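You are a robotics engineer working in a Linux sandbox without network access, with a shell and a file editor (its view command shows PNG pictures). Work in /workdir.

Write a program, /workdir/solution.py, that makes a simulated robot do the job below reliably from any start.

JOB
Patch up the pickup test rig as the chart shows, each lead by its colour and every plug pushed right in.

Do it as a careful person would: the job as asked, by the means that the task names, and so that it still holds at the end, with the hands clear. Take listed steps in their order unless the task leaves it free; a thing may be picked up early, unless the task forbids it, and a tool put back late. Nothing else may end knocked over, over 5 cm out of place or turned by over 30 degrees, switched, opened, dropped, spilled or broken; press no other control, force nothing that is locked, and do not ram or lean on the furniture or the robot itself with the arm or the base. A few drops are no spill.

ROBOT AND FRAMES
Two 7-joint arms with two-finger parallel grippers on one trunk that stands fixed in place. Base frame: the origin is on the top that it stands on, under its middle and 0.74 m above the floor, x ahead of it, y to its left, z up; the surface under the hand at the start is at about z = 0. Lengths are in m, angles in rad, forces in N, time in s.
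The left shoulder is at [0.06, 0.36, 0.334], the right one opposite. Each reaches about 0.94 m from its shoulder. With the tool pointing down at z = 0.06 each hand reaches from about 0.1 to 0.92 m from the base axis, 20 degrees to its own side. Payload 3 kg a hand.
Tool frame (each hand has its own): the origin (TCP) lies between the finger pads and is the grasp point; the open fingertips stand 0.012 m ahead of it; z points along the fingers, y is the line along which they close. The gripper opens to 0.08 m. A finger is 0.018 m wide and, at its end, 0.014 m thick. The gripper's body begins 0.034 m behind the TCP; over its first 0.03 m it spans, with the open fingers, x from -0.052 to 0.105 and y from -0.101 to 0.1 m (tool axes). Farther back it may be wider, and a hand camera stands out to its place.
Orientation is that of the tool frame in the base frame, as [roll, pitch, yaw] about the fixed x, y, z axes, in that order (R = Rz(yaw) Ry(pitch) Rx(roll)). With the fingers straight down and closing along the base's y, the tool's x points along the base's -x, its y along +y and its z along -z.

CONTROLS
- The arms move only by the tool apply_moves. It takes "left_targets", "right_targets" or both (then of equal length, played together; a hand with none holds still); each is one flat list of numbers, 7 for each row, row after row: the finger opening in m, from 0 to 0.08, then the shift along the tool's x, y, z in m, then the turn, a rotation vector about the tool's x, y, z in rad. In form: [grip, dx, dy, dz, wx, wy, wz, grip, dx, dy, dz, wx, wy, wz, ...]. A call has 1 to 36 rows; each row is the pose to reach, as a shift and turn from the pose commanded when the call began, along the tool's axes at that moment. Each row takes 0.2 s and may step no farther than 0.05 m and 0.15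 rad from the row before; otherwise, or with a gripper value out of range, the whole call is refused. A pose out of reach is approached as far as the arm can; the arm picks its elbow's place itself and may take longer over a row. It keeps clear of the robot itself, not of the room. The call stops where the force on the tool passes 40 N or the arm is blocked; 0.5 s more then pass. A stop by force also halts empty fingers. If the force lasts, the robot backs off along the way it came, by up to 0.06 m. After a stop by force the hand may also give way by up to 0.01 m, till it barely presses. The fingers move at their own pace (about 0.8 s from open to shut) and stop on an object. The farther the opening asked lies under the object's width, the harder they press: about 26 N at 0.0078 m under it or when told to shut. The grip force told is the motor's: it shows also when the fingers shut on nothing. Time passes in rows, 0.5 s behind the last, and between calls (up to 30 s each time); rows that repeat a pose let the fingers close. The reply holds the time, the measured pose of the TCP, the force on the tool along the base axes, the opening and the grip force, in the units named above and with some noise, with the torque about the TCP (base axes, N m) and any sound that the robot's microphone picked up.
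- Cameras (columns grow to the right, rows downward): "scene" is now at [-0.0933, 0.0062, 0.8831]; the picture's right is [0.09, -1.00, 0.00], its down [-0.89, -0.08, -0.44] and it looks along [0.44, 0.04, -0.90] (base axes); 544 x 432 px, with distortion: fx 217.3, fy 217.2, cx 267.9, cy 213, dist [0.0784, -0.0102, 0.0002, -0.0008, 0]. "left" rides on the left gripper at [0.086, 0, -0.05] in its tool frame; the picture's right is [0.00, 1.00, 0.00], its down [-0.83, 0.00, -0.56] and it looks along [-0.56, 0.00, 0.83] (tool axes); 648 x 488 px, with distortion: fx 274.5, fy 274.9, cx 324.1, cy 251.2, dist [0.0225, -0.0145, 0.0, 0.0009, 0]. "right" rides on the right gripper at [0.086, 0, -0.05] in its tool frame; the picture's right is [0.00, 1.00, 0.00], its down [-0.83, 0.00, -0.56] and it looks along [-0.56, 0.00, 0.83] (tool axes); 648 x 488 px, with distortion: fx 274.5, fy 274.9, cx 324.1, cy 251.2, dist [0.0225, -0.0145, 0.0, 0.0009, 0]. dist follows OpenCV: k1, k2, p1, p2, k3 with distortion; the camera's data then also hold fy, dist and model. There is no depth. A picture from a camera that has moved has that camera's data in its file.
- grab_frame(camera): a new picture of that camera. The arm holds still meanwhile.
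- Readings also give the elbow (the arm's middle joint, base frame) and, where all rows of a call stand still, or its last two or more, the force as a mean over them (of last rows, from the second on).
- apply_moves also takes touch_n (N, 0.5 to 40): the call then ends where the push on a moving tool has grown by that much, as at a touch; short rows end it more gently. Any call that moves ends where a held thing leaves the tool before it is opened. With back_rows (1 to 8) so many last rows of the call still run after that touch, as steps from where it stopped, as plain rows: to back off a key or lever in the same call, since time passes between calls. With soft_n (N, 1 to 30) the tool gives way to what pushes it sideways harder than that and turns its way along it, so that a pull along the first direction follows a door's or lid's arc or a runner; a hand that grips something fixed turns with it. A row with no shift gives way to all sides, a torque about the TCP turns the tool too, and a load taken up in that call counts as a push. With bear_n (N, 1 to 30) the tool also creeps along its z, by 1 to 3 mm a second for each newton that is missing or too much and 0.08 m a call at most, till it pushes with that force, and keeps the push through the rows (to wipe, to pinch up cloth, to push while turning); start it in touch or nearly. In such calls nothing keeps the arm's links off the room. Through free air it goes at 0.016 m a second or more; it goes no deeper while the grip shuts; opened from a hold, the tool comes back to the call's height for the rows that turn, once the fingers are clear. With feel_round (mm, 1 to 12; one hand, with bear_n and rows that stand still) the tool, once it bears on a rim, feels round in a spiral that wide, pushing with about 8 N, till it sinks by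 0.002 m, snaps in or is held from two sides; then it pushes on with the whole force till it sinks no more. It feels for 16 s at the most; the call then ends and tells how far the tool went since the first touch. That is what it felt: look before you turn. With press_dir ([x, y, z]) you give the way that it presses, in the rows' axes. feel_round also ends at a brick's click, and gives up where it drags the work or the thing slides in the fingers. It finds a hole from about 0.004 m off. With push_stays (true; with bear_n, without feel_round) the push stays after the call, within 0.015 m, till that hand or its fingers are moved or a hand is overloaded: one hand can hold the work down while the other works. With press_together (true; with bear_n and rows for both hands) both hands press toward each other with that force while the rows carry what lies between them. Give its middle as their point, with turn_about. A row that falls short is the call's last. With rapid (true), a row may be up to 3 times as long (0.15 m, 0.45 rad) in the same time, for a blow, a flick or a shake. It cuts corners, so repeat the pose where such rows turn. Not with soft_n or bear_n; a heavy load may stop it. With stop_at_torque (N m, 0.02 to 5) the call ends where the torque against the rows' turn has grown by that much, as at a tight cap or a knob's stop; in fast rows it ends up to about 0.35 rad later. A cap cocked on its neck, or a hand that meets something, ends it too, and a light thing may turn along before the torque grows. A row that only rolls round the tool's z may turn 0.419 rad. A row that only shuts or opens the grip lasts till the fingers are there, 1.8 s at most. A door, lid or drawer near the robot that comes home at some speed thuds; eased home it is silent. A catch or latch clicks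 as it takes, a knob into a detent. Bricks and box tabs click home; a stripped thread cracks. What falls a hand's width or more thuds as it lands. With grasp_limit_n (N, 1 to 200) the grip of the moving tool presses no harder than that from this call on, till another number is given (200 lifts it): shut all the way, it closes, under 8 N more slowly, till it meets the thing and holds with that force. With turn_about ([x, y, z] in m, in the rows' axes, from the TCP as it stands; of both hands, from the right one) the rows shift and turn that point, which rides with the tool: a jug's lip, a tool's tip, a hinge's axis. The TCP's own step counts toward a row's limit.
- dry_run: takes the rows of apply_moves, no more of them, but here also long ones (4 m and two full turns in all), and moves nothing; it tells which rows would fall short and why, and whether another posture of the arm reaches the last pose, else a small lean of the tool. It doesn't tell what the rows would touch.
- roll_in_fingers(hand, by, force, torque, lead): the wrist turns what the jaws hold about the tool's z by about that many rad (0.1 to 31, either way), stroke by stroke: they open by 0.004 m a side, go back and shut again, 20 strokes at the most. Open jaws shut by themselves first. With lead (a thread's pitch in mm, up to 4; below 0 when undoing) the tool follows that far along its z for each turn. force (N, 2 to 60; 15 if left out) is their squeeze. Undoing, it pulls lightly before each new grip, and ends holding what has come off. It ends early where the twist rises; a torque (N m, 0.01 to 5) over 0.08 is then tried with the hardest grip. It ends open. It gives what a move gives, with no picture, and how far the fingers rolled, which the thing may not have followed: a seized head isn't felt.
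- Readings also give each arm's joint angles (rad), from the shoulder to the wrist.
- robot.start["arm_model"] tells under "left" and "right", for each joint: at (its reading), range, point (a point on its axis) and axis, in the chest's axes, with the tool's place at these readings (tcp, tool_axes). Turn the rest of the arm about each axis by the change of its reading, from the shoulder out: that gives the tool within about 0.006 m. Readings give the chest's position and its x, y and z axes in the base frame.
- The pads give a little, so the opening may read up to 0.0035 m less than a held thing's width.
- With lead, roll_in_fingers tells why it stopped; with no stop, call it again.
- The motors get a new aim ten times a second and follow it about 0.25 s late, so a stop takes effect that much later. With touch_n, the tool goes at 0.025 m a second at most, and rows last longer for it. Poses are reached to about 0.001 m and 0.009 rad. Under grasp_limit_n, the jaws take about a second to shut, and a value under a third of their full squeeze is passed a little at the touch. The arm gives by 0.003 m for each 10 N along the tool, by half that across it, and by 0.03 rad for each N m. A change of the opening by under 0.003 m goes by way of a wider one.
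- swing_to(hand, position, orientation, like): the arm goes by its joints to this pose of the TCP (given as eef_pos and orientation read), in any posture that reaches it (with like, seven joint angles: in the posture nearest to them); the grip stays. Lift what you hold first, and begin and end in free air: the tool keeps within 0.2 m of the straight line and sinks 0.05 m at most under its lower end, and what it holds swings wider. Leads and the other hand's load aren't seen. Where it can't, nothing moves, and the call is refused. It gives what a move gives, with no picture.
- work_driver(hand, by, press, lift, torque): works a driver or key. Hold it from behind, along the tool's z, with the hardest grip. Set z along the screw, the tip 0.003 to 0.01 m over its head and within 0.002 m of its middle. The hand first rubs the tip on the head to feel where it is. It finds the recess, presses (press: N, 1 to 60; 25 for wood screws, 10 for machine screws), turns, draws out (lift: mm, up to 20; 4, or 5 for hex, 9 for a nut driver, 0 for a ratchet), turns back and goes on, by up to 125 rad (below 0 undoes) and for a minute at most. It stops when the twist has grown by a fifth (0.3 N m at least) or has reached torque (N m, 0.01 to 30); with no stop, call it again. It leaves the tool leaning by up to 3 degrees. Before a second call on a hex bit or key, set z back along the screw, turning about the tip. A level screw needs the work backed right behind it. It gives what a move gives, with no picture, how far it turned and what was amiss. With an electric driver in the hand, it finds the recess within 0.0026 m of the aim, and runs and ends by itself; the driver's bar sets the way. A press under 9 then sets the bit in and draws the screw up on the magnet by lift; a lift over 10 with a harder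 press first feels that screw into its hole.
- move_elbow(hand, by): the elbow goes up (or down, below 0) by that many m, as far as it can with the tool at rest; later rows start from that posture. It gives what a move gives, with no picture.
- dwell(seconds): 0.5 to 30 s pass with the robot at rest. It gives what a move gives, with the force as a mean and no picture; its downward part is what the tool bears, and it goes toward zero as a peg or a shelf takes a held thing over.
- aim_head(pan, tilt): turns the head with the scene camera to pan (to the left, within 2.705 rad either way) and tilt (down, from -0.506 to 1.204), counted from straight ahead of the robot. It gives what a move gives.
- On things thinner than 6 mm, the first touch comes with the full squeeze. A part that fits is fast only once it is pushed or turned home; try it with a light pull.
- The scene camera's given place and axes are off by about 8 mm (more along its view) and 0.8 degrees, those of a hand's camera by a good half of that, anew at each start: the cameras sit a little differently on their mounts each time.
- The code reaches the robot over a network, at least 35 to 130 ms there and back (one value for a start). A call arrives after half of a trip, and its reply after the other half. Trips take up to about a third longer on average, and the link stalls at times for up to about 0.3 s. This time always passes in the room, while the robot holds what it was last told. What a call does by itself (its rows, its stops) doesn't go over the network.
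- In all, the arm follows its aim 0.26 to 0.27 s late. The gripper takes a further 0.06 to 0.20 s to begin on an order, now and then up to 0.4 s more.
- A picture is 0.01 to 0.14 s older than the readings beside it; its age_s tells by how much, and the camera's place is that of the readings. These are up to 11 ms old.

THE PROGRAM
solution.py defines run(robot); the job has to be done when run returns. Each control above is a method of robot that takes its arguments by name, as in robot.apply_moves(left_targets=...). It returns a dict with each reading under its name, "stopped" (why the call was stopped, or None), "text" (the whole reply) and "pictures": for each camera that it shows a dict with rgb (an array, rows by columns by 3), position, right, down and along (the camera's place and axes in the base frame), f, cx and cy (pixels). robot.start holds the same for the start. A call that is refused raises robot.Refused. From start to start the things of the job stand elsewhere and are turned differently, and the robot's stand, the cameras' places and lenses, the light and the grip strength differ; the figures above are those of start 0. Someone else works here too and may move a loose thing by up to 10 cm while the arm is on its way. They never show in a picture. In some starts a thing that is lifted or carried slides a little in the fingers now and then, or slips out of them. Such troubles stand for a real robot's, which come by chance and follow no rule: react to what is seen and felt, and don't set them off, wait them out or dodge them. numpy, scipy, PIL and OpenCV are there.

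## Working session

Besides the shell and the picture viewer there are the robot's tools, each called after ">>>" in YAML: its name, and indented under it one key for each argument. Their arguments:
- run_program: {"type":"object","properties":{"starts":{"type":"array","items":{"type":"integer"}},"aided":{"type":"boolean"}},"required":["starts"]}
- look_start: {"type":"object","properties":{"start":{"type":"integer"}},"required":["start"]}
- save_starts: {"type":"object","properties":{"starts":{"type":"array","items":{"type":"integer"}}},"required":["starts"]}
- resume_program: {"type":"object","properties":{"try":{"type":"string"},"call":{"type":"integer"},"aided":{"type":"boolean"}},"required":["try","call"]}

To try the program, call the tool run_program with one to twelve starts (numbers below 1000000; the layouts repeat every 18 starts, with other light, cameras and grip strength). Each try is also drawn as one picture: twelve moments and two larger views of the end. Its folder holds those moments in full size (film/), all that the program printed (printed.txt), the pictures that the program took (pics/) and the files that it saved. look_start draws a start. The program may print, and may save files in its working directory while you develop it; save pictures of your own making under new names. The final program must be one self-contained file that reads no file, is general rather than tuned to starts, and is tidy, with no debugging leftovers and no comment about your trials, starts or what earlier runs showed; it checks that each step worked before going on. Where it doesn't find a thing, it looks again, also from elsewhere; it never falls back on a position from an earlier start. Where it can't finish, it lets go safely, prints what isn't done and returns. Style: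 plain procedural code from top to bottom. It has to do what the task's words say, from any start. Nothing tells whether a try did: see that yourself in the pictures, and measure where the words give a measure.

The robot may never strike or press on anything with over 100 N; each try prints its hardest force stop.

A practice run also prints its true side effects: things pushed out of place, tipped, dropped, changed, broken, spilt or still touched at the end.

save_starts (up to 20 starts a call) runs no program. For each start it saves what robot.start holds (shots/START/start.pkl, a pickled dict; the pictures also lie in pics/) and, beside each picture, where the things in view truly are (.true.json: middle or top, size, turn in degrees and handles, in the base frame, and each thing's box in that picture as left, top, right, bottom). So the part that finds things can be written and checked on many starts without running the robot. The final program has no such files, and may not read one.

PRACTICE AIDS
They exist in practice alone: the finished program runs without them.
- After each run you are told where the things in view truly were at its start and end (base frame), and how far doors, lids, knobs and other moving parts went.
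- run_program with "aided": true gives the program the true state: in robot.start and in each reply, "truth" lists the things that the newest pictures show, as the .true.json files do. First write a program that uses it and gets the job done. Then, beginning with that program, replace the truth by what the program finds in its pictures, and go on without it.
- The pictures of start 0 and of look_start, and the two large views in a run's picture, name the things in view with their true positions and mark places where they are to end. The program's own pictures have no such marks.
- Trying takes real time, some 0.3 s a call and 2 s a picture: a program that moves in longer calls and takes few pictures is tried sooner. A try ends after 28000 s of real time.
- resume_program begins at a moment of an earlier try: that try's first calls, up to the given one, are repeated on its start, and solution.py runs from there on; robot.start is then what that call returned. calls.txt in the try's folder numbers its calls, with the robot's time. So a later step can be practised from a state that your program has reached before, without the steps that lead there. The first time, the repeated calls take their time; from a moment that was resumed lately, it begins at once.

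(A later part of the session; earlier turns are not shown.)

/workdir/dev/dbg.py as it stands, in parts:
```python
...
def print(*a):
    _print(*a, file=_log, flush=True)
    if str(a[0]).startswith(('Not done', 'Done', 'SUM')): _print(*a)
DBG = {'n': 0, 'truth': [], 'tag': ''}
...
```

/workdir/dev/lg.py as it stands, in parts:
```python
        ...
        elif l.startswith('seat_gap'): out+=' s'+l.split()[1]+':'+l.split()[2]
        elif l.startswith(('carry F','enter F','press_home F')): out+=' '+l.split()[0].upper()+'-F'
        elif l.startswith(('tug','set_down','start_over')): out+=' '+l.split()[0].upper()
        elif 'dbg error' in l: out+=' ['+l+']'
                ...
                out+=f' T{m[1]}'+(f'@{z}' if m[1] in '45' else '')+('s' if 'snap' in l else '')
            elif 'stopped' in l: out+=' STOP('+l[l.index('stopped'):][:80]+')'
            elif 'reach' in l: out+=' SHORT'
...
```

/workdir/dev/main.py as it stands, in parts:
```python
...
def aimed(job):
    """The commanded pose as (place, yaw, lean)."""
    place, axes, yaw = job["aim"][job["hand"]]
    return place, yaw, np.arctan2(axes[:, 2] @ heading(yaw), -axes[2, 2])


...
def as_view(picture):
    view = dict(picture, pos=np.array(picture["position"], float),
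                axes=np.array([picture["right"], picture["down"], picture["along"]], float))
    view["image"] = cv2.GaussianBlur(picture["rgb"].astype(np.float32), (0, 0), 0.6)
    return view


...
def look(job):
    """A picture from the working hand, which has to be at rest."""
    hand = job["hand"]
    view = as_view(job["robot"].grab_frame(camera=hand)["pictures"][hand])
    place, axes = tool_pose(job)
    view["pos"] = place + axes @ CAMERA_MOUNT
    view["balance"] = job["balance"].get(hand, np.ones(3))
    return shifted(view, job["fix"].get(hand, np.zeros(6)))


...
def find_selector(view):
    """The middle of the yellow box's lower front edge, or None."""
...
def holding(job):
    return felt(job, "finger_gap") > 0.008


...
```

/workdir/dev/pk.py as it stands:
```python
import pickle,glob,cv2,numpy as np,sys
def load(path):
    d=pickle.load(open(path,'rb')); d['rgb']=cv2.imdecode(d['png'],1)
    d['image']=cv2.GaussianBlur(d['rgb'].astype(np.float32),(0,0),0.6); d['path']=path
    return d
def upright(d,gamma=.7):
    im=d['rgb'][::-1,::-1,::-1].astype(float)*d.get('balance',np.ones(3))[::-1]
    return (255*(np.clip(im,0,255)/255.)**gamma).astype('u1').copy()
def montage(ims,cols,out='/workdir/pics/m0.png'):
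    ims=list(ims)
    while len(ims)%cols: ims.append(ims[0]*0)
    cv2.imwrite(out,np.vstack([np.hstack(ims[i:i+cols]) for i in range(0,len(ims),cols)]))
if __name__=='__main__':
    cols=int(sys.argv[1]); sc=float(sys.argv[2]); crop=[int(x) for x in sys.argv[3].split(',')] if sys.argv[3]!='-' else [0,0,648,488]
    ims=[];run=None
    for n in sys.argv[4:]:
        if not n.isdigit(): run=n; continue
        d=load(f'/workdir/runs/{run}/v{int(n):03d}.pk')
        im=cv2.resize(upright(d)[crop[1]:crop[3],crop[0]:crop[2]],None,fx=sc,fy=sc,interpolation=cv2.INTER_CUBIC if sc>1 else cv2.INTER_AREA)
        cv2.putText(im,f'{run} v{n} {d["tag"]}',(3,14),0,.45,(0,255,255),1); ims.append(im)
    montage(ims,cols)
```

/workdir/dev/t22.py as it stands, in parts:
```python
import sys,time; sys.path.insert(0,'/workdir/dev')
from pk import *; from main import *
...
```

>>> save_starts:
  starts: [300,301,302,303,304,305,306,307,308,309,310,311,312,313,314,315,316,317,318,319]

```text
shots/300: start.pkl, pics/000_scene.true.json, pics/000_right.true.json, pics/000_left.true.json
shots/301: start.pkl, pics/000_scene.true.json, pics/000_right.true.json, pics/000_left.true.json
shots/302: start.pkl, pics/000_scene.true.json, pics/000_right.true.json, pics/000_left.true.json
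shots/303: start.pkl, pics/000_scene.true.json, pics/000_right.true.json, pics/000_left.true.json
shots/304: start.pkl, pics/000_scene.true.json, pics/000_right.true.json, pics/000_left.true.json
shots/305: start.pkl, pics/000_scene.true.json, pics/000_right.true.json, pics/000_left.true.json
shots/306: start.pkl, pics/000_scene.true.json, pics/000_right.true.json, pics/000_left.true.json
shots/307: start.pkl, pics/000_scene.true.json, pics/000_right.true.json, pics/000_left.true.json
shots/308: start.pkl, pics/000_scene.true.json, pics/000_right.true.json, pics/000_left.true.json
shots/309: start.pkl, pics/000_scene.true.json, pics/000_right.true.json, pics/000_left.true.json
shots/310: start.pkl, pics/000_scene.true.json, pics/000_right.true.json, pics/000_left.true.json
shots/311: start.pkl, pics/000_scene.true.json, pics/000_right.true.json, pics/000_left.true.json
shots/312: start.pkl, pics/000_scene.true.json, pics/000_right.true.json, pics/000_left.true.json
shots/313: start.pkl, pics/000_scene.true.json, pics/000_right.true.json, pics/000_left.true.json
shots/314: start.pkl, pics/000_scene.true.json, pics/000_right.true.json, pics/000_left.true.json
shots/315: start.pkl, pics/000_scene.true.json, pics/000_right.true.json, pics/000_left.true.json
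shots/316: start.pkl, pics/000_scene.true.json, pics/000_right.true.json, pics/000_left.true.json
shots/317: start.pkl, pics/000_scene.true.json, pics/000_right.true.json, pics/000_left.true.json
shots/318: start.pkl, pics/000_scene.true.json, pics/000_right.true.json, pics/000_left.true.json
shots/319: start.pkl, pics/000_scene.true.json, pics/000_right.true.json, pics/000_left.true.json
```

>>> save_starts:
  starts: [320,321,322,323,324,325,326,327,328,329,330,331,332,333,334,335,336,337,338,339]

```text
shots/320: start.pkl, pics/000_scene.true.json, pics/000_right.true.json, pics/000_left.true.json
shots/321: start.pkl, pics/000_scene.true.json, pics/000_right.true.json, pics/000_left.true.json
shots/322: start.pkl, pics/000_scene.true.json, pics/000_right.true.json, pics/000_left.true.json
shots/323: start.pkl, pics/000_scene.true.json, pics/000_right.true.json, pics/000_left.true.json
shots/324: start.pkl, pics/000_scene.true.json, pics/000_right.true.json, pics/000_left.true.json
shots/325: start.pkl, pics/000_scene.true.json, pics/000_right.true.json, pics/000_left.true.json
shots/326: start.pkl, pics/000_scene.true.json, pics/000_right.true.json, pics/000_left.true.json
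shots/327: start.pkl, pics/000_scene.true.json, pics/000_right.true.json, pics/000_left.true.json
shots/328: start.pkl, pics/000_scene.true.json, pics/000_right.true.json, pics/000_left.true.json
shots/329: start.pkl, pics/000_scene.true.json, pics/000_right.true.json, pics/000_left.true.json
shots/330: start.pkl, pics/000_scene.true.json, pics/000_right.true.json, pics/000_left.true.json
shots/331: start.pkl, pics/000_scene.true.json, pics/000_right.true.json, pics/000_left.true.json
shots/332: start.pkl, pics/000_scene.true.json, pics/000_right.true.json, pics/000_left.true.json
shots/333: start.pkl, pics/000_scene.true.json, pics/000_right.true.json, pics/000_left.true.json
shots/334: start.pkl, pics/000_scene.true.json, pics/000_right.true.json, pics/000_left.true.json
shots/335: start.pkl, pics/000_scene.true.json, pics/000_right.true.json, pics/000_left.true.json
shots/336: start.pkl, pics/000_scene.true.json, pics/000_right.true.json, pics/000_left.true.json
shots/337: start.pkl, pics/000_scene.true.json, pics/000_right.true.json, pics/000_left.true.json
shots/338: start.pkl, pics/000_scene.true.json, pics/000_right.true.json, pics/000_left.true.json
shots/339: start.pkl, pics/000_scene.true.json, pics/000_right.true.json, pics/000_left.true.json
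```

```bash
cd /workdir && cat > dev/t23.py <<'E'
import sys,glob,pickle,json; sys.path.insert(0,'/workdir/dev')
from pk import *; from main import *
ims=[]
for n in range(300,340):
    s=pickle.load(open(f'/workdir/shots/{n}/start.pkl','rb'))
    o=find_selector(as_view(s['pictures']['scene']))
    t=json.load(open(f'/workdir/shots/{n}/pics/000_scene.true.json')); t=t if isinstance(t,list) else t.get('things',t)
    ch=[x['centre'] for x in t if 'chart' in x['name']]
    im=s['pictures']['left']['rgb']; g=im.astype('f4').mean(-1)
    noise=np.median(abs(g-cv2.GaussianBlur(g,(0,0),1.5))); sharp=np.percentile(abs(cv2.Laplacian(cv2.GaussianBlur(g,(0,0),.7),-1)),99.7)
    m=im.reshape(-1,3).mean(0)
    print(n,n%18,None if o is None or not ch else (o-ch[0])[:2].round(3),'mean',m.round().astype(int),'R/B %.2f G %.2f clip %.3f noise %.1f sharp %.0f'%(m[0]/m[2],m[1]*2/(m[0]+m[2]),(im.max(-1)>250).mean(),noise,sharp))
    i=cv2.resize(im[::-1,::-1,::-1],None,fx=.28,fy=.28,interpolation=cv2.INTER_AREA); cv2.putText(i,str(n),(3,14),0,.45,(0,255,255),1); ims.append(i)
montage(ims,8)
E
python dev/t23.py
```

```text
300 12 [-0.218  0.038] mean [115  94  70] R/B 1.64 G 1.02 clip 0.000 noise 0.7 sharp 46
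301 13 [-0.21  0.05] mean [144 124  91] R/B 1.58 G 1.05 clip 0.056 noise 0.7 sharp 78
302 14 [-0.2    0.043] mean [82 64 43] R/B 1.88 G 1.02 clip 0.000 noise 0.6 sharp 28
303 15 [-0.21   0.056] mean [87 71 54] R/B 1.62 G 1.01 clip 0.000 noise 0.7 sharp 58
304 16 [-0.22   0.034] mean [95 73 52] R/B 1.82 G 0.99 clip 0.000 noise 0.6 sharp 27
305 17 [-0.19   0.046] mean [104  87  62] R/B 1.68 G 1.05 clip 0.001 noise 0.6 sharp 34
306 0 [-0.202  0.047] mean [108  91  67] R/B 1.62 G 1.04 clip 0.000 noise 0.7 sharp 34
307 1 [-0.2    0.042] mean [103  83  58] R/B 1.76 G 1.02 clip 0.001 noise 0.6 sharp 33
308 2 [-0.204  0.045] mean [102  82  56] R/B 1.82 G 1.03 clip 0.000 noise 0.6 sharp 38
309 3 [-0.212  0.041] mean [115  96  73] R/B 1.58 G 1.02 clip 0.000 noise 0.6 sharp 37
310 4 [-0.207  0.087] mean [94 75 55] R/B 1.71 G 1.01 clip 0.000 noise 0.7 sharp 50
311 5 [-0.208  0.071] mean [121 103  80] R/B 1.52 G 1.02 clip 0.002 noise 0.7 sharp 80
312 6 [-0.206  0.051] mean [81 66 46] R/B 1.77 G 1.03 clip 0.000 noise 0.6 sharp 38
313 7 [-0.21   0.052] mean [104  87  63] R/B 1.65 G 1.03 clip 0.000 noise 0.6 sharp 43
314 8 [-0.209  0.055] mean [115  90  62] R/B 1.86 G 1.02 clip 0.001 noise 0.6 sharp 43
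315 9 [-0.192  0.05 ] mean [121 101  74] R/B 1.63 G 1.03 clip 0.000 noise 0.6 sharp 28
316 10 [-0.212  0.048] mean [100  84  63] R/B 1.59 G 1.03 clip 0.000 noise 0.7 sharp 74
317 11 [-0.206  0.037] mean [90 70 45] R/B 1.98 G 1.03 clip 0.000 noise 0.6 sharp 19
318 12 [-0.21   0.032] mean [84 69 48] R/B 1.72 G 1.04 clip 0.000 noise 0.6 sharp 33
319 13 [-0.2    0.044] mean [111  93  67] R/B 1.68 G 1.04 clip 0.000 noise 0.7 sharp 44
320 14 [-0.21  0.05] mean [129 125  99] R/B 1.30 G 1.10 clip 0.001 noise 0.7 sharp 62
321 15 [-0.208  0.05 ] mean [74 62 43] R/B 1.70 G 1.05 clip 0.000 noise 0.6 sharp 42
322 16 [-0.21   0.041] mean [102  77  53] R/B 1.94 G 1.00 clip 0.000 noise 0.7 sharp 46
323 17 [-0.174  0.038] mean [95 78 55] R/B 1.74 G 1.04 clip 0.000 noise 0.6 sharp 27
324 0 [-0.204  0.068] mean [158 132  91] R/B 1.73 G 1.06 clip 0.139 noise 0.7 sharp 59
325 1 [-0.214  0.035] mean [103  82  54] R/B 1.90 G 1.05 clip 0.000 noise 0.6 sharp 32
326 2 [-0.198  0.04 ] mean [111  82  55] R/B 2.01 G 0.98 clip 0.000 noise 0.6 sharp 30
327 3 [-0.198  0.037] mean [126  99  68] R/B 1.86 G 1.03 clip 0.004 noise 0.7 sharp 62
328 4 [-0.217  0.109] mean [78 61 40] R/B 1.98 G 1.04 clip 0.000 noise 0.6 sharp 18
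329 5 [-0.2    0.042] mean [133 108  79] R/B 1.68 G 1.02 clip 0.078 noise 0.8 sharp 85
330 6 [-0.224  0.052] mean [98 75 49] R/B 2.01 G 1.03 clip 0.000 noise 0.6 sharp 22
331 7 [-0.19  0.04] mean [102  81  56] R/B 1.82 G 1.03 clip 0.000 noise 0.6 sharp 33
332 8 [-0.205  0.037] mean [97 83 64] R/B 1.51 G 1.04 clip 0.000 noise 0.6 sharp 52
333 9 [-0.21   0.039] mean [104  81  55] R/B 1.90 G 1.02 clip 0.000 noise 0.6 sharp 27
334 10 [-0.184  0.046] mean [84 72 53] R/B 1.58 G 1.05 clip 0.000 noise 0.6 sharp 27
335 11 [-0.198  0.049] mean [80 64 43] R/B 1.83 G 1.05 clip 0.000 noise 0.6 sharp 30
336 12 [-0.204  0.032] mean [91 74 54] R/B 1.69 G 1.02 clip 0.000 noise 0.6 sharp 32
337 13 [-0.206  0.048] mean [98 85 64] R/B 1.52 G 1.05 clip 0.000 noise 0.7 sharp 42
338 14 [-0.2    0.068] mean [158 130  95] R/B 1.67 G 1.03 clip 0.104 noise 0.8 sharp 60
339 15 [-0.214  0.038] mean [108  88  64] R/B 1.68 G 1.02 clip 0.000 noise 0.7 sharp 62
```

View /workdir/pics/m0.png

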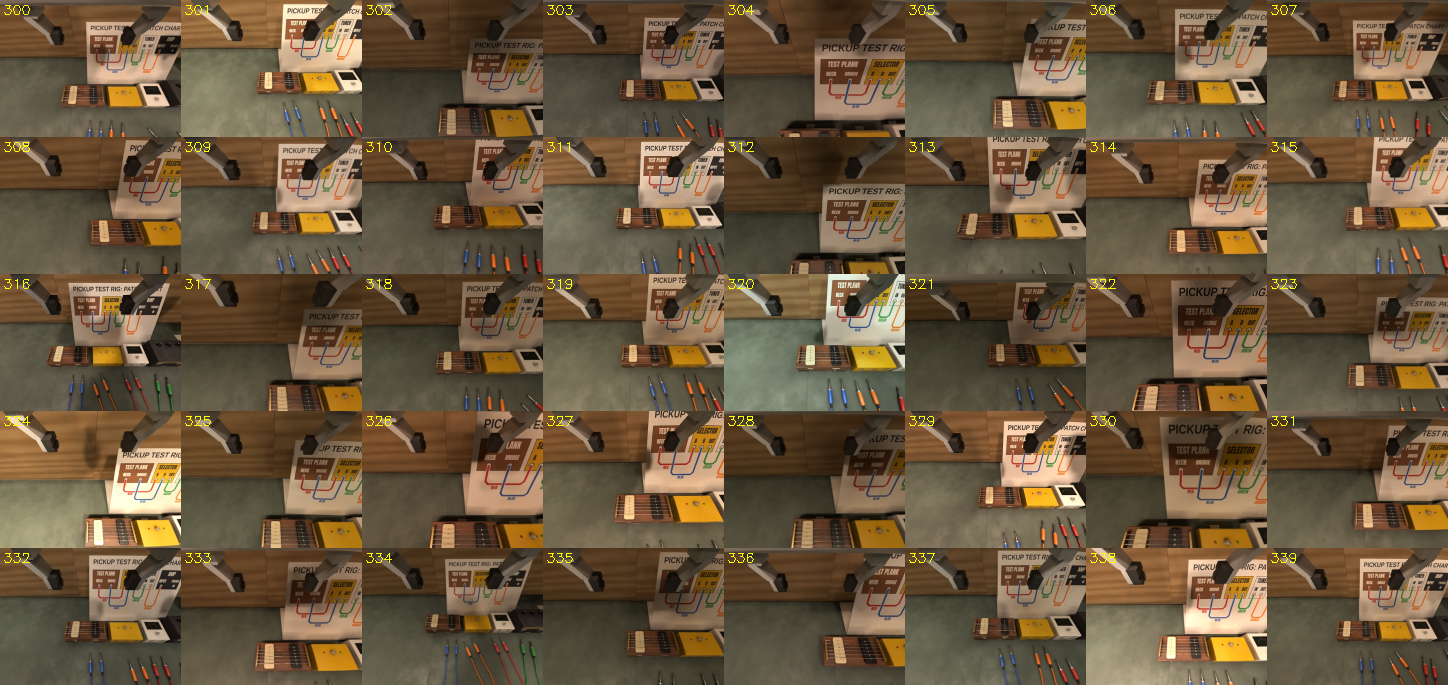

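```bash
cd /workdir && cat > dev/fault.py <<'E'

# ======== fault injection: the fingers lose the plug now and then
_move = move
FAULT = {'left': 3, 'rng': None}
def move(job, *way, **options):
    r = _move(job, *way, **options)
    if FAULT['rng'] is None: FAULT['rng'] = np.random.default_rng(int(job['robot'].start['pictures']['left']['rgb'].sum()) % 100000)
    if DBG['tag'] in ('carry', 'enter') and FAULT['left'] and holding(job) and FAULT['rng'].random() < 0.06:
        FAULT['left'] -= 1
        print('DROP', DBG['tag'], aimed(job)[0])
        _move(job, aimed(job), grip=0.018); _move(job, aimed(job), grip=0.0)
    return r
E
sed -i "s/('tug','set_down','start_over')/('tug','set_down','start_over','DROP')/" dev/lg.py
python - <<'E'
s=open('/workdir/dev/lg.py').read()
s=s.replace("out+=' '+l.split()[0].upper()\n","out+=' '+l.split()[0].upper()+(l[4:] if l.startswith('DROP') else '')\n")
s=s.replace("out+=' STOP('+l[l.index('stopped'):][:80]+')'","out+=' STOP('+l[l.index('stopped'):].split(': ')[1][:22]+')'")
open('/workdir/dev/lg.py','w').write(s)
E
cat dev/main.py dev/dbg.py dev/fault.py > solution.py; python -c "import solution"; rm -f log.txt
```

```text
(no output)
```

>>> run_program:
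  starts: [324,320,328,321,330,338]

```text
start 324: the program ran to its end; ended at 1103 s after 683 calls; force stops 11, the hardest at 56 N; side effects: none; picture: runs/016_start324/film.png
truly, at the start (base frame, m): red patch lead middle [0.292, -0.101, 0.003]; red jack plug middle [0.406, -0.055, 0.007], turned 101.0 degrees; red jack plug middle [0.415, -0.1, 0.007], turned 101.0 degrees; blue patch lead middle [0.267, 0.181, 0.003]; blue jack plug middle [0.382, 0.226, 0.007], turned 101.0 degrees; blue jack plug middle [0.39, 0.18, 0.007], turned 101.0 degrees; green patch lead middle [0.18, -0.106, 0.004]; green jack plug middle [0.304, -0.095, 0.007], turned 82.0 degrees; green jack plug middle [0.296, -0.148, 0.007], turned 83.0 degrees; orange patch lead middle [0.258, 0.108, 0.003]; orange jack plug middle [0.382, 0.12, 0.007], turned 85.0 degrees; orange jack plug middle [0.378, 0.074, 0.007], turned 85.0 degrees; patch chart middle [0.686, 0.02, 0.133], turned -90.0 degrees; red scrap tray middle [0.33, -0.415, 0.014], turned -90.0 degrees
truly, at the end (base frame, m): red patch lead middle [0.371, 0.197, 0.026]; red jack plug middle [0.466, 0.106, 0.03], turned 89.0 degrees; blue patch lead middle [0.355, 0.117, 0.044]; blue jack plug middle [0.465, 0.062, 0.03], turned 90.0 degrees; green patch lead middle [0.351, -0.013, 0.017]; green jack plug middle [0.466, 0.018, 0.03], turned -90.0 degrees; green jack plug middle [0.466, -0.051, 0.03], turned -90.0 degrees; orange patch lead middle [0.354, -0.138, 0.015]; orange jack plug middle [0.466, -0.174, 0.03], turned 90.0 degrees; orange jack plug middle [0.466, -0.097, 0.03], turned 90.0 degrees; pickup leaflet middle [0.579, -0.61, 0.133], turned -90.0 degrees; patch chart middle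 [0.686, 0.02, 0.133], turned -90.0 degrees; red scrap tray middle [0.33, -0.415, 0.014], turned -90.0 degrees; new copper coil middle [0.3, -0.785, 0.006], turned -82.0 degrees; pickup baseplate middle [0.38, -0.81, 0.009], turned -94.0 degrees; cream pickup cover middle [0.445, -0.82, 0.009], turned -87.0 degrees
Done: every plug is right in.

start 320: the program ran to its end; ended at 513 s after 316 calls; force stops 0; side effects: none; picture: runs/016_start320/film.png
truly, at the start (base frame, m): red patch lead middle [0.261, 0.001, 0.003]; red jack plug middle [0.384, -0.009, 0.007], turned 74.0 degrees; red jack plug middle [0.371, -0.054, 0.007], turned 74.0 degrees; blue patch lead middle [0.288, 0.2, 0.003]; blue jack plug middle [0.409, 0.223, 0.007], turned 90.0 degrees; blue jack plug middle [0.409, 0.177, 0.007], turned 90.0 degrees; green patch lead middle [0.248, -0.096, 0.003]; green jack plug middle [0.37, -0.119, 0.007], turned 69.0 degrees; green jack plug middle [0.353, -0.162, 0.007], turned 69.0 degrees; orange patch lead middle [0.284, 0.094, 0.003]; orange jack plug middle [0.404, 0.124, 0.007], turned 93.0 degrees; orange jack plug middle [0.407, 0.078, 0.007], turned 93.0 degrees; patch chart middle [0.686, 0.02, 0.133], turned -90.0 degrees
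truly, at the end (base frame, m): red patch lead middle [0.37, 0.198, 0.024]; red jack plug middle [0.466, 0.106, 0.03], turned 90.0 degrees; blue patch lead middle [0.351, 0.129, 0.016]; blue jack plug middle [0.466, 0.062, 0.03], turned 90.0 degrees; green patch lead middle [0.347, -0.014, 0.016]; green jack plug middle [0.466, 0.018, 0.03], turned 90.0 degrees; green jack plug middle [0.466, -0.051, 0.03], turned 90.0 degrees; orange patch lead middle [0.347, -0.132, 0.015]; orange jack plug middle [0.466, -0.097, 0.03], turned 90.0 degrees; orange jack plug middle [0.466, -0.174, 0.03], turned 90.0 degrees; pickup leaflet middle [0.579, -0.61, 0.133], turned -90.0 degrees; patch chart middle [0.686, 0.02, 0.133], turned -90.0 degrees; red scrap tray middle [0.33, -0.415, 0.014], turned -90.0 degrees; new copper coil middle [0.3, -0.785, 0.006], turned -82.0 degrees; pickup baseplate middle [0.38, -0.81, 0.009], turned -94.0 degrees; cream pickup cover middle [0.445, -0.82, 0.009], turned -87.0 degrees
Done: every plug is right in.

start 328: the program ran to its end; ended at 630 s after 373 calls; force stops 3, the hardest at 45 N; side effects: none; picture: runs/016_start328/film.png
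truly, at the start (base frame, m): red patch lead middle [0.253, 0.028, 0.003]; red jack plug middle [0.375, 0.008, 0.007], turned 70.0 degrees; red jack plug middle [0.359, -0.035, 0.007], turned 70.0 degrees; blue patch lead middle [0.268, 0.223, 0.003]; blue jack plug middle [0.392, 0.214, 0.007], turned 75.0 degrees; blue jack plug middle [0.38, 0.17, 0.007], turned 75.0 degrees; green patch lead middle [0.291, -0.227, 0.003]; green jack plug middle [0.38, -0.142, 0.007], turned 123.0 degrees; green jack plug middle [0.405, -0.18, 0.007], turned 123.0 degrees; orange patch lead middle [0.255, 0.123, 0.003]; orange jack plug middle [0.379, 0.121, 0.007], turned 78.0 degrees; orange jack plug middle [0.369, 0.076, 0.007], turned 78.0 degrees; patch chart middle [0.685, -0.031, 0.133], turned -90.0 degrees; pickup leaflet middle [0.579, -0.61, 0.133], turned -90.0 degrees; red scrap tray middle [0.33, -0.415, 0.014], turned -90.0 degrees
truly, at the end (base frame, m): red patch lead middle [0.369, 0.198, 0.024]; red jack plug middle [0.466, 0.106, 0.03], turned 90.0 degrees; blue patch lead middle [0.351, 0.129, 0.016]; blue jack plug middle [0.466, 0.2, 0.03], turned 90.0 degrees; blue jack plug middle [0.466, 0.062, 0.03], turned 90.0 degrees; green patch lead middle [0.393, 0.011, 0.084]; green jack plug middle [0.466, 0.018, 0.03], turned 90.0 degrees; green jack plug middle [0.466, -0.051, 0.03], turned 90.0 degrees; orange patch lead middle [0.382, -0.086, 0.02]; orange jack plug middle [0.466, -0.097, 0.03], turned 90.0 degrees; orange jack plug middle [0.466, -0.174, 0.03], turned 90.0 degrees; pickup leaflet middle [0.579, -0.61, 0.133], turned -90.0 degrees; patch chart middle [0.685, -0.031, 0.133], turned -90.0 degrees; red scrap tray middle [0.33, -0.415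, 0.014], turned -90.0 degrees; new copper coil middle [0.3, -0.785, 0.006], turned -82.0 degrees; pickup baseplate middle [0.38, -0.81, 0.009], turned -94.0 degrees
Done: every plug is right in.

start 321: the program ran to its end; ended at 551 s after 333 calls; force stops 0; side effects: none; picture: runs/016_start321/film.png
truly, at the start (base frame, m): red patch lead middle [0.252, -0.032, 0.006]; red jack plug middle [0.373, -0.05, 0.007], turned 74.0 degrees; red jack plug middle [0.363, -0.084, 0.007], turned 75.0 degrees; blue patch lead middle [0.269, 0.196, 0.003]; blue jack plug middle [0.389, 0.224, 0.007], turned 92.0 degrees; blue jack plug middle [0.391, 0.178, 0.007], turned 92.0 degrees; green patch lead middle [0.282, -0.222, 0.003]; green jack plug middle [0.399, -0.182, 0.007], turned 98.0 degrees; green jack plug middle [0.406, -0.228, 0.007], turned 98.0 degrees; orange patch lead middle [0.277, 0.012, 0.003]; orange jack plug middle [0.374, 0.087, 0.007], turned 111.0 degrees; orange jack plug middle [0.398, 0.044, 0.007], turned 119.0 degrees; patch chart middle [0.686, 0.02, 0.133], turned -90.0 degrees
truly, at the end (base frame, m): red patch lead middle [0.367, 0.199, 0.024]; red jack plug middle [0.466, 0.106, 0.03], turned 90.0 degrees; red jack plug middle [0.466, 0.29, 0.03], turned 90.0 degrees; blue patch lead middle [0.351, 0.129, 0.016]; blue jack plug middle [0.466, 0.2, 0.03], turned 90.0 degrees; blue jack plug middle [0.466, 0.062, 0.03], turned 90.0 degrees; green patch lead middle [0.347, -0.021, 0.015]; green jack plug middle [0.466, 0.018, 0.03], turned 90.0 degrees; green jack plug middle [0.466, -0.051, 0.03], turned 90.0 degrees; orange patch lead middle [0.353, -0.136, 0.019]; orange jack plug middle [0.466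, -0.174, 0.03], turned 90.0 degrees; orange jack plug middle [0.466, -0.097, 0.03], turned 90.0 degrees; pickup leaflet middle [0.579, -0.61, 0.133], turned -90.0 degrees; patch chart middle [0.686, 0.02, 0.133], turned -90.0 degrees; red scrap tray middle [0.33, -0.415, 0.014], turned -90.0 degrees; new copper coil middle [0.3, -0.785, 0.006], turned -82.0 degrees
Done: every plug is right in.

start 330: the program ran to its end; ended at 644 s after 360 calls; force stops 0; side effects: none; picture: runs/016_start330/film.png
truly, at the start (base frame, m): red patch lead middle [0.207, -0.053, 0.005]; red jack plug middle [0.332, -0.083, 0.007], turned 68.0 degrees; red jack plug middle [0.288, -0.148, 0.007], turned 52.0 degrees; blue patch lead middle [0.214, 0.15, 0.003]; blue jack plug middle [0.336, 0.172, 0.007], turned 90.0 degrees; blue jack plug middle [0.336, 0.126, 0.007], turned 90.0 degrees; green patch lead middle [0.246, -0.317, 0.003]; green jack plug middle [0.344, -0.242, 0.007], turned 117.0 degrees; green jack plug middle [0.365, -0.283, 0.007], turned 117.0 degrees; orange patch lead middle [0.247, -0.014, 0.005]; orange jack plug middle [0.368, 0.027, 0.007], turned 100.0 degrees; orange jack plug middle [0.368, -0.031, 0.007], turned 96.0 degrees; patch chart middle [0.636, -0.03, 0.133], turned -90.0 degrees
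truly, at the end (base frame, m): red patch lead middle [0.316, 0.15, 0.024]; red jack plug middle [0.416, 0.056, 0.03], turned 90.0 degrees; blue patch lead middle [0.301, 0.078, 0.015]; blue jack plug middle [0.416, 0.15, 0.03], turned 90.0 degrees; blue jack plug middle [0.416, 0.012, 0.03], turned 90.0 degrees; green patch lead middle [0.297, -0.071, 0.016]; green jack plug middle [0.416, -0.032, 0.03], turned 90.0 degrees; green jack plug middle [0.416, -0.101, 0.03], turned 90.0 degrees; orange patch lead middle [0.304, -0.19, 0.018]; orange jack plug middle [0.417, -0.224, 0.03], turned 90.0 degrees; orange jack plug middle [0.417, -0.147, 0.03], turned 90.0 degrees; pickup leaflet middle [0.529, -0.66, 0.133], turned -90.0 degrees; patch chart middle [0.636, -0.03, 0.133], turned -90.0 degrees; red scrap tray middle [0.28, -0.465, 0.014], turned -90.0 degrees; cream pickup cover middle [0.395, -0.87, 0.009], turned -87.0 degrees; pickup baseplate middle [0.33, -0.86, 0.009], turned -94.0 degrees
Done: every plug is right in.

start 338: the program ran to its end; ended at 441 s after 263 calls; force stops 0; side effects: none; picture: runs/016_start338/film.png
truly, at the start (base frame, m): red patch lead middle [0.261, 0.002, 0.003]; red jack plug middle [0.384, -0.009, 0.007], turned 74.0 degrees; red jack plug middle [0.371, -0.053, 0.007], turned 74.0 degrees; blue patch lead middle [0.288, 0.2, 0.003]; blue jack plug middle [0.409, 0.223, 0.007], turned 90.0 degrees; blue jack plug middle [0.409, 0.177, 0.007], turned 90.0 degrees; green patch lead middle [0.248, -0.096, 0.003]; green jack plug middle [0.37, -0.119, 0.007], turned 69.0 degrees; green jack plug middle [0.353, -0.161, 0.007], turned 69.0 degrees; orange patch lead middle [0.284, 0.094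, 0.003]; orange jack plug middle [0.404, 0.124, 0.007], turned 93.0 degrees; orange jack plug middle [0.407, 0.078, 0.007], turned 93.0 degrees; patch chart middle [0.686, 0.02, 0.133], turned -90.0 degrees
truly, at the end (base frame, m): red patch lead middle [0.368, 0.199, 0.024]; red jack plug middle [0.466, 0.106, 0.03], turned 90.0 degrees; red jack plug middle [0.466, 0.29, 0.03], turned 90.0 degrees; blue patch lead middle [0.35, 0.129, 0.016]; blue jack plug middle [0.466, 0.2, 0.03], turned 90.0 degrees; blue jack plug middle [0.466, 0.062, 0.03], turned 90.0 degrees; green patch lead middle [0.347, -0.014, 0.016]; green jack plug middle [0.466, 0.018, 0.03], turned 90.0 degrees; green jack plug middle [0.466, -0.051, 0.03], turned 90.0 degrees; orange patch lead middle [0.347, -0.133, 0.015]; orange jack plug middle [0.467, -0.097, 0.03], turned 90.0 degrees; orange jack plug middle [0.467, -0.174, 0.03], turned 91.0 degrees; pickup leaflet middle [0.579, -0.61, 0.133], turned -90.0 degrees; patch chart middle [0.686, 0.02, 0.133], turned -90.0 degrees; red scrap tray middle [0.33, -0.415, 0.014], turned -90.0 degrees; new copper coil middle [0.3, -0.785, 0.006], turned -82.0 degrees
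Done: every plug is right in.
```

```bash
cd /workdir; python dev/lg.py 016_start324 016_start320 016_start328 016_start321 016_start330 016_start338
```

```text
== 016_start324

#29 v010 red>0 (0.400 -0.104 y15) L0.33 g:0.0 h(4,-9,-6.2) DROP enter [0.4139 0.29   0.0383] HOLD-NONE ENTER-F SET_DOWN sw
#66 v015 red>0 (0.416 0.290 y7) g:0.0 h(4,-6,-9.8) T20s sw
#96 v020 green>4 (0.323 -0.141 y-75) g:NONE
#103 v023 orange>6 (0.364 0.074 y-8) L-0.06 g:0.3 h(3,-9,-13.4) T20s
#133 v028 orange>7 (0.352 0.038 y52) g:0.3 T5@0.0144 h(3,-9,-13.9) T20s sw
#164 v033 sw,034 sw,035 green>5 (0.305 -0.150 y-68) L-0.01 g:NONE
#181 v038,039,040 green>5 (0.305 -0.150 y-68) L-0.01 g:NONE
#192 v043,044,045 green>5 (0.305 -0.150 y-68) L-0.01 g:NONE
#203 v048,049,050 s4:None s4:None s5:None s5:None g:-3. T4@0.0184 SET_DOWN TUG
#236 v057,058 sw,059 blue>3 (0.377 0.177 y7) g:0.0 h(4,-9,-6.8) T20s
#268 v064 blue>1 (0.356 0.200 y37) g:0.0 h(6,-9,-6.8) T20s
#295 v069 green>5 (0.357 -0.014 y-75) L-0.01 g:0.0 h(4,-9,-6.8) T20s
#325 v074 green>4 (0.381 0.072 y75) g:NONE
#332 v077 green>4 (0.379 0.072 y75) g:NONE
#339 v080,081,082 s4:None s4:None POP green>5 (0.452 -0.051 y-0) L-0.01 h(5,-9,-6.9) T20s START_OVER
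#373 v087 sw,088 sw,089 red>2 (0.376 0.413 y37) g:0.0 h(4,-8,-6.7) T20s
#410 v094,095 sw,096 green>4 (0.369 0.072 y82) g:4.3 DROP carry [0.3663 0.0678 0.0854] CARRY-F SET_DOWN STOP(the force on the tool ) STOP(the force on the tool ) STOP(the force on the tool ) STOP(the force on the tool )
#441 v100 green>4 (0.364 0.110 y90) g:5.3 T4@0.0367 STOP(the force on the tool ) SET_DOWN STOP(the force on the tool ) STOP(the force on the tool ) STOP(the force on the tool ) STOP(the force on the tool ) sw
#515 v104,105 green>4 (0.382 0.048 y52) g:0.3 T8 CARRY-F SET_DOWN STOP(the force on the tool ) STOP(the force on the tool ) sw
#543 v109 s4:None s4:None POP green>4 (0.452 -0.051 y-0) L-0.14 h(5,-7,-6.7) T20s START_OVER
#574 v114 green>5 (0.432 -0.014 y-45) g:NONE
#581 v117 green>5 (0.432 -0.014 y-45) g:NONE
#588 v120 s5:None s5:None POP green>5 (0.452 0.017 y-0) L-0.01 DROP carry [0.3447 0.0489 0.2104] THUD CARRY-F SET_DOWN START_OVER sw
#614 v124 green>5 (0.348 0.020 y15) L-0.01 g:0.0 h(3,-7,-6.7) T20s
#644 v129 green>4 (0.328 0.130 y52) g:1.6 h(6,-3,-10.8) T20s s0:1.0 s1:0.25 s2:0.0 s3:1.5 s4:0.0 s5:0.0 s6:-0.5 s7:-0.75
Done: every plug is right in. t=1101.6 calls=681
== 016_start320

#29 v010 red>0 (0.357 -0.050 y-15) L0.33 g:0.0 h(4,-8,-6.8) T20s sw
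#61 v015 green>4 (0.355 -0.113 y-22) g:0.0 h(4,-8,-6.9) DROP enter [0.431  0.0177 0.0373] T20s
#89 v020 green>5 (0.340 -0.136 y-60) g:0.0 DROP carry [ 0.3395 -0.1317  0.0849] CARRY-F SET_DOWN
#109 v024 green>5 (0.370 -0.128 y-53) g:0.0 h(5,-7,-6.7) T20s sw
#137 v029 orange>6 (0.390 0.121 y7) L-0.26 g:0.3 h(2,-9,-13.8) DROP enter [ 0.4063 -0.0969  0.0385] HOLD-NONE ENTER-F SET_DOWN sw
#172 v034 blue>3 (0.394 0.175 y0) g:0.0 h(4,-8,-6.8) T20s
#198 v039 blue>1 (0.369 0.189 y52) g:0.0 T5@0.0136 h(5,-9,-6.6) T20s
#225 v044 red>2 (0.375 0.405 y45) g:0.0 T5@0.0135 h(2,-8,-6.8) T20s
#252 v049 orange>6 (0.409 -0.100 y-8) g:0.3 h(2,-9,-17.4) T20s
#278 v054 orange>7 (0.358 -0.221 y-53) g:0.3 h(2,-8,-14.4) T20s s0:0.25 s1:0.25 s2:0.75 s3:0.5 s4:0.5 s5:0.0 s6:0.0 s7:0.0
Done: every plug is right in. t=511.1 calls=314
== 016_start328

#29 v010 red>0 (0.346 -0.031 y-22) L0.33 g:0.0 DROP carry [ 0.3418 -0.029   0.085 ] CARRY-F SET_DOWN
#49 v014 red>0 (0.351 -0.040 y-15) L0.33 g:0.0 h(3,-9,-6.3) T20s sw
#82 v019 green>4 (0.369 -0.149 y37) g:0.0 h(6,-8,-6.3) T20s
#108 v024 green>5 (0.357 -0.121 y-53) g:0.0 h(4,-10,-6.9) T20s sw
#136 v029 orange>6 (0.364 0.123 y-15) L-0.26 g:0.3 DROP carry [0.3646 0.1242 0.41  ] THUD CARRY-F SET_DOWN
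#156 v033 orange>6 (0.348 0.143 y-60) L-0.26 g:0.6 DROP carry [ 0.4548 -0.1975  0.395 ] THUD CARRY-F SET_DOWN
#178 v037 orange>6 (0.435 -0.197 y-60) g:NONE
#185 v040 blue>3 (0.366 0.173 y-15) g:0.0 h(3,-8,-6.2) T20s
#210 v045 blue>1 (0.355 0.182 y52) g:0.0 h(4,-8,-7.0) T20s sw
#239 v050 red>2 (0.367 0.411 y45) g:0.3 h(-2,-7,-6.4) T20s
#266 v055 orange>6 (0.435 -0.197 y-60) g:NONE
#273 v058 orange>7 (0.381 -0.208 y-60) L-0.14 g:0.6 h(3,-9,-14.0) T20s
#304 v063 orange>6 (0.310 -0.055 y0) g:2.7 T5@0.0264 STOP(the force on the tool ) T5@0.0234 PICK-NONE
#328 v067 orange>6 (0.331 -0.059 y60) g:0.6 h(10,-9,-17.9) T20s STOP(the force on the tool ) STOP(the force on the tool ) sw s0:0.25 s1:0.0 s2:0.5 s3:0.25 s4:0.75 s5:1.0 s6:0.25 s7:0.5
Done: every plug is right in. t=628.1 calls=371
== 016_start321

#29 v010 red>0 (0.348 -0.082 y-15) L0.33 g:0.0 h(3,-8,-7.0) T20s sw
#61 v015 orange>6 (0.385 0.036 y30) g:0.3 h(3,-9,-13.5) DROP enter [ 0.4053 -0.0973  0.0383] HOLD-NONE ENTER-F SET_DOWN
#88 v020 orange>6 (0.411 -0.097 y0) g:0.3 h(4,-10,-13.5) DROP enter [ 0.4116 -0.0973  0.0388] HOLD-NONE ENTER-F SET_DOWN
#116 v025 orange>6 (0.418 -0.094 y0) g:0.3 h(3,-9,-13.2) T20s
#142 v030 orange>7 (0.346 0.045 y60) g:0.3 h(3,-8,-13.9) T8 DROP enter [ 0.4176 -0.1746  0.0363] h(3,-11,-10.6) T8 h(2,-10,-10.7) T20s sw
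#185 v037 green>5 (0.390 -0.230 y7) L-0.01 g:0.0 h(4,-8,-6.4) T20s sw
#218 v042 green>4 (0.361 0.064 y52) g:0.0 h(4,-8,-6.8) T20s
#243 v047 blue>3 (0.376 0.177 y0) g:0.0 T5@0.0133 h(5,-8,-6.8) T20s
#269 v052 blue>1 (0.366 0.195 y52) g:0.0 h(4,-7,-6.9) T20s
#296 v057 red>2 (0.367 0.414 y45) g:0.3 h(-1,-6,-7.2) T20s s0:-0.5 s1:0.25 s2:-0.25 s3:-0.25 s4:0.25 s5:0.25 s6:-0.25 s7:0.75
Done: every plug is right in. t=549.1 calls=331
== 016_start330

#29 v010 red>0 (0.277 -0.140 y-38) L0.33 g:0.0 DROP carry [0.3247 0.3401 0.4106] THUD CARRY-F SET_DOWN
#50 v014 red>0 (0.275 0.320 y90) L0.33 g:NONE
#57 v017 orange>6 (0.373 -0.039 y37) g:1.0 h(0,-8,-16.8) T20s sw
#85 v022 orange>7 (0.313 -0.021 y52) g:0.3 h(2,-10,-13.4) T20s sw
#112 v027 green>5 (0.352 -0.290 y30) L-0.01 SHORT g:0.0 h(5,-9,-5.1) DROP enter [ 0.38   -0.1012  0.0391] T20s
#145 v032 green>4 (0.310 0.017 y52) g:0.0 h(4,-7,-6.9) T20s
#172 v037 red>0 (0.275 0.318 y90) L0.33 g:3.5 PICK-NONE sw
#185 v041 blue>3 (0.322 0.126 y0) L0.10 g:0.0 DROP carry [0.3147 0.1264 0.4106] THUD CARRY-F SET_DOWN
#205 v045 blue>3 (0.254 0.096 y97) g:0.0 h(4,-6,-11.1) T20s sw
#234 v050 blue>1 (0.209 0.132 y90) g:0.0 h(4,-8,-6.5) T20s sw
#264 v055 red>0 (0.224 0.306 y97) L0.13 g:NONE
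#271 v058 red>0 (0.281 0.314 y105) L0.33 g:1.9 h(1,-9,-17.3) T20s sw
#303 v063 red>2 (0.340 0.359 y37) g:1.7 SET_DOWN sw
#324 v067 red>2 (0.359 0.318 y22) g:0.0 h(3,-8,-6.6) T20s s0:0.0 s1:-0.25 s2:0.0 s3:0.0 s4:0.0 s5:0.0 s6:-0.25 s7:-0.25
Done: every plug is right in. t=642.4 calls=358
== 016_start338

#29 v010 red>0 (0.357 -0.049 y-15) L0.33 g:0.0 h(4,-8,-6.5) T20s sw
#61 v015 green>4 (0.355 -0.114 y-22) g:0.0 h(4,-8,-6.6) T20s
#86 v020 green>5 (0.334 -0.121 y-60) g:0.0 h(3,-7,-7.1) T20s sw
#113 v025 orange>6 (0.390 0.122 y7) L-0.26 g:0.3 h(2,-8,-14.2) T20s
#143 v030 orange>7 (0.355 -0.219 y-53) g:0.3 h(3,-8,-14.1) T20s
#169 v035 blue>3 (0.396 0.178 y0) g:0.0 T5@0.0132 h(2,-8,-6.6) T20s
#196 v040 blue>1 (0.366 0.188 y52) g:0.0 h(4,-7,-6.7) DROP enter [0.4307 0.2    0.0369] T20s sw
#226 v045 red>2 (0.365 0.410 y45) g:0.4 h(-2,-7,-6.7) T20s s0:-0.25 s1:0.25 s2:0.0 s3:0.0 s4:0.0 s5:-0.5 s6:-0.25 s7:0.25
Done: every plug is right in. t=439.1 calls=261
```

```bash
cd /workdir && python dev/pk.py 3 0.75 - 016_start324 10 20 21 33 36 57 69 74 75 94 97 100
```

```text
(no output)
```

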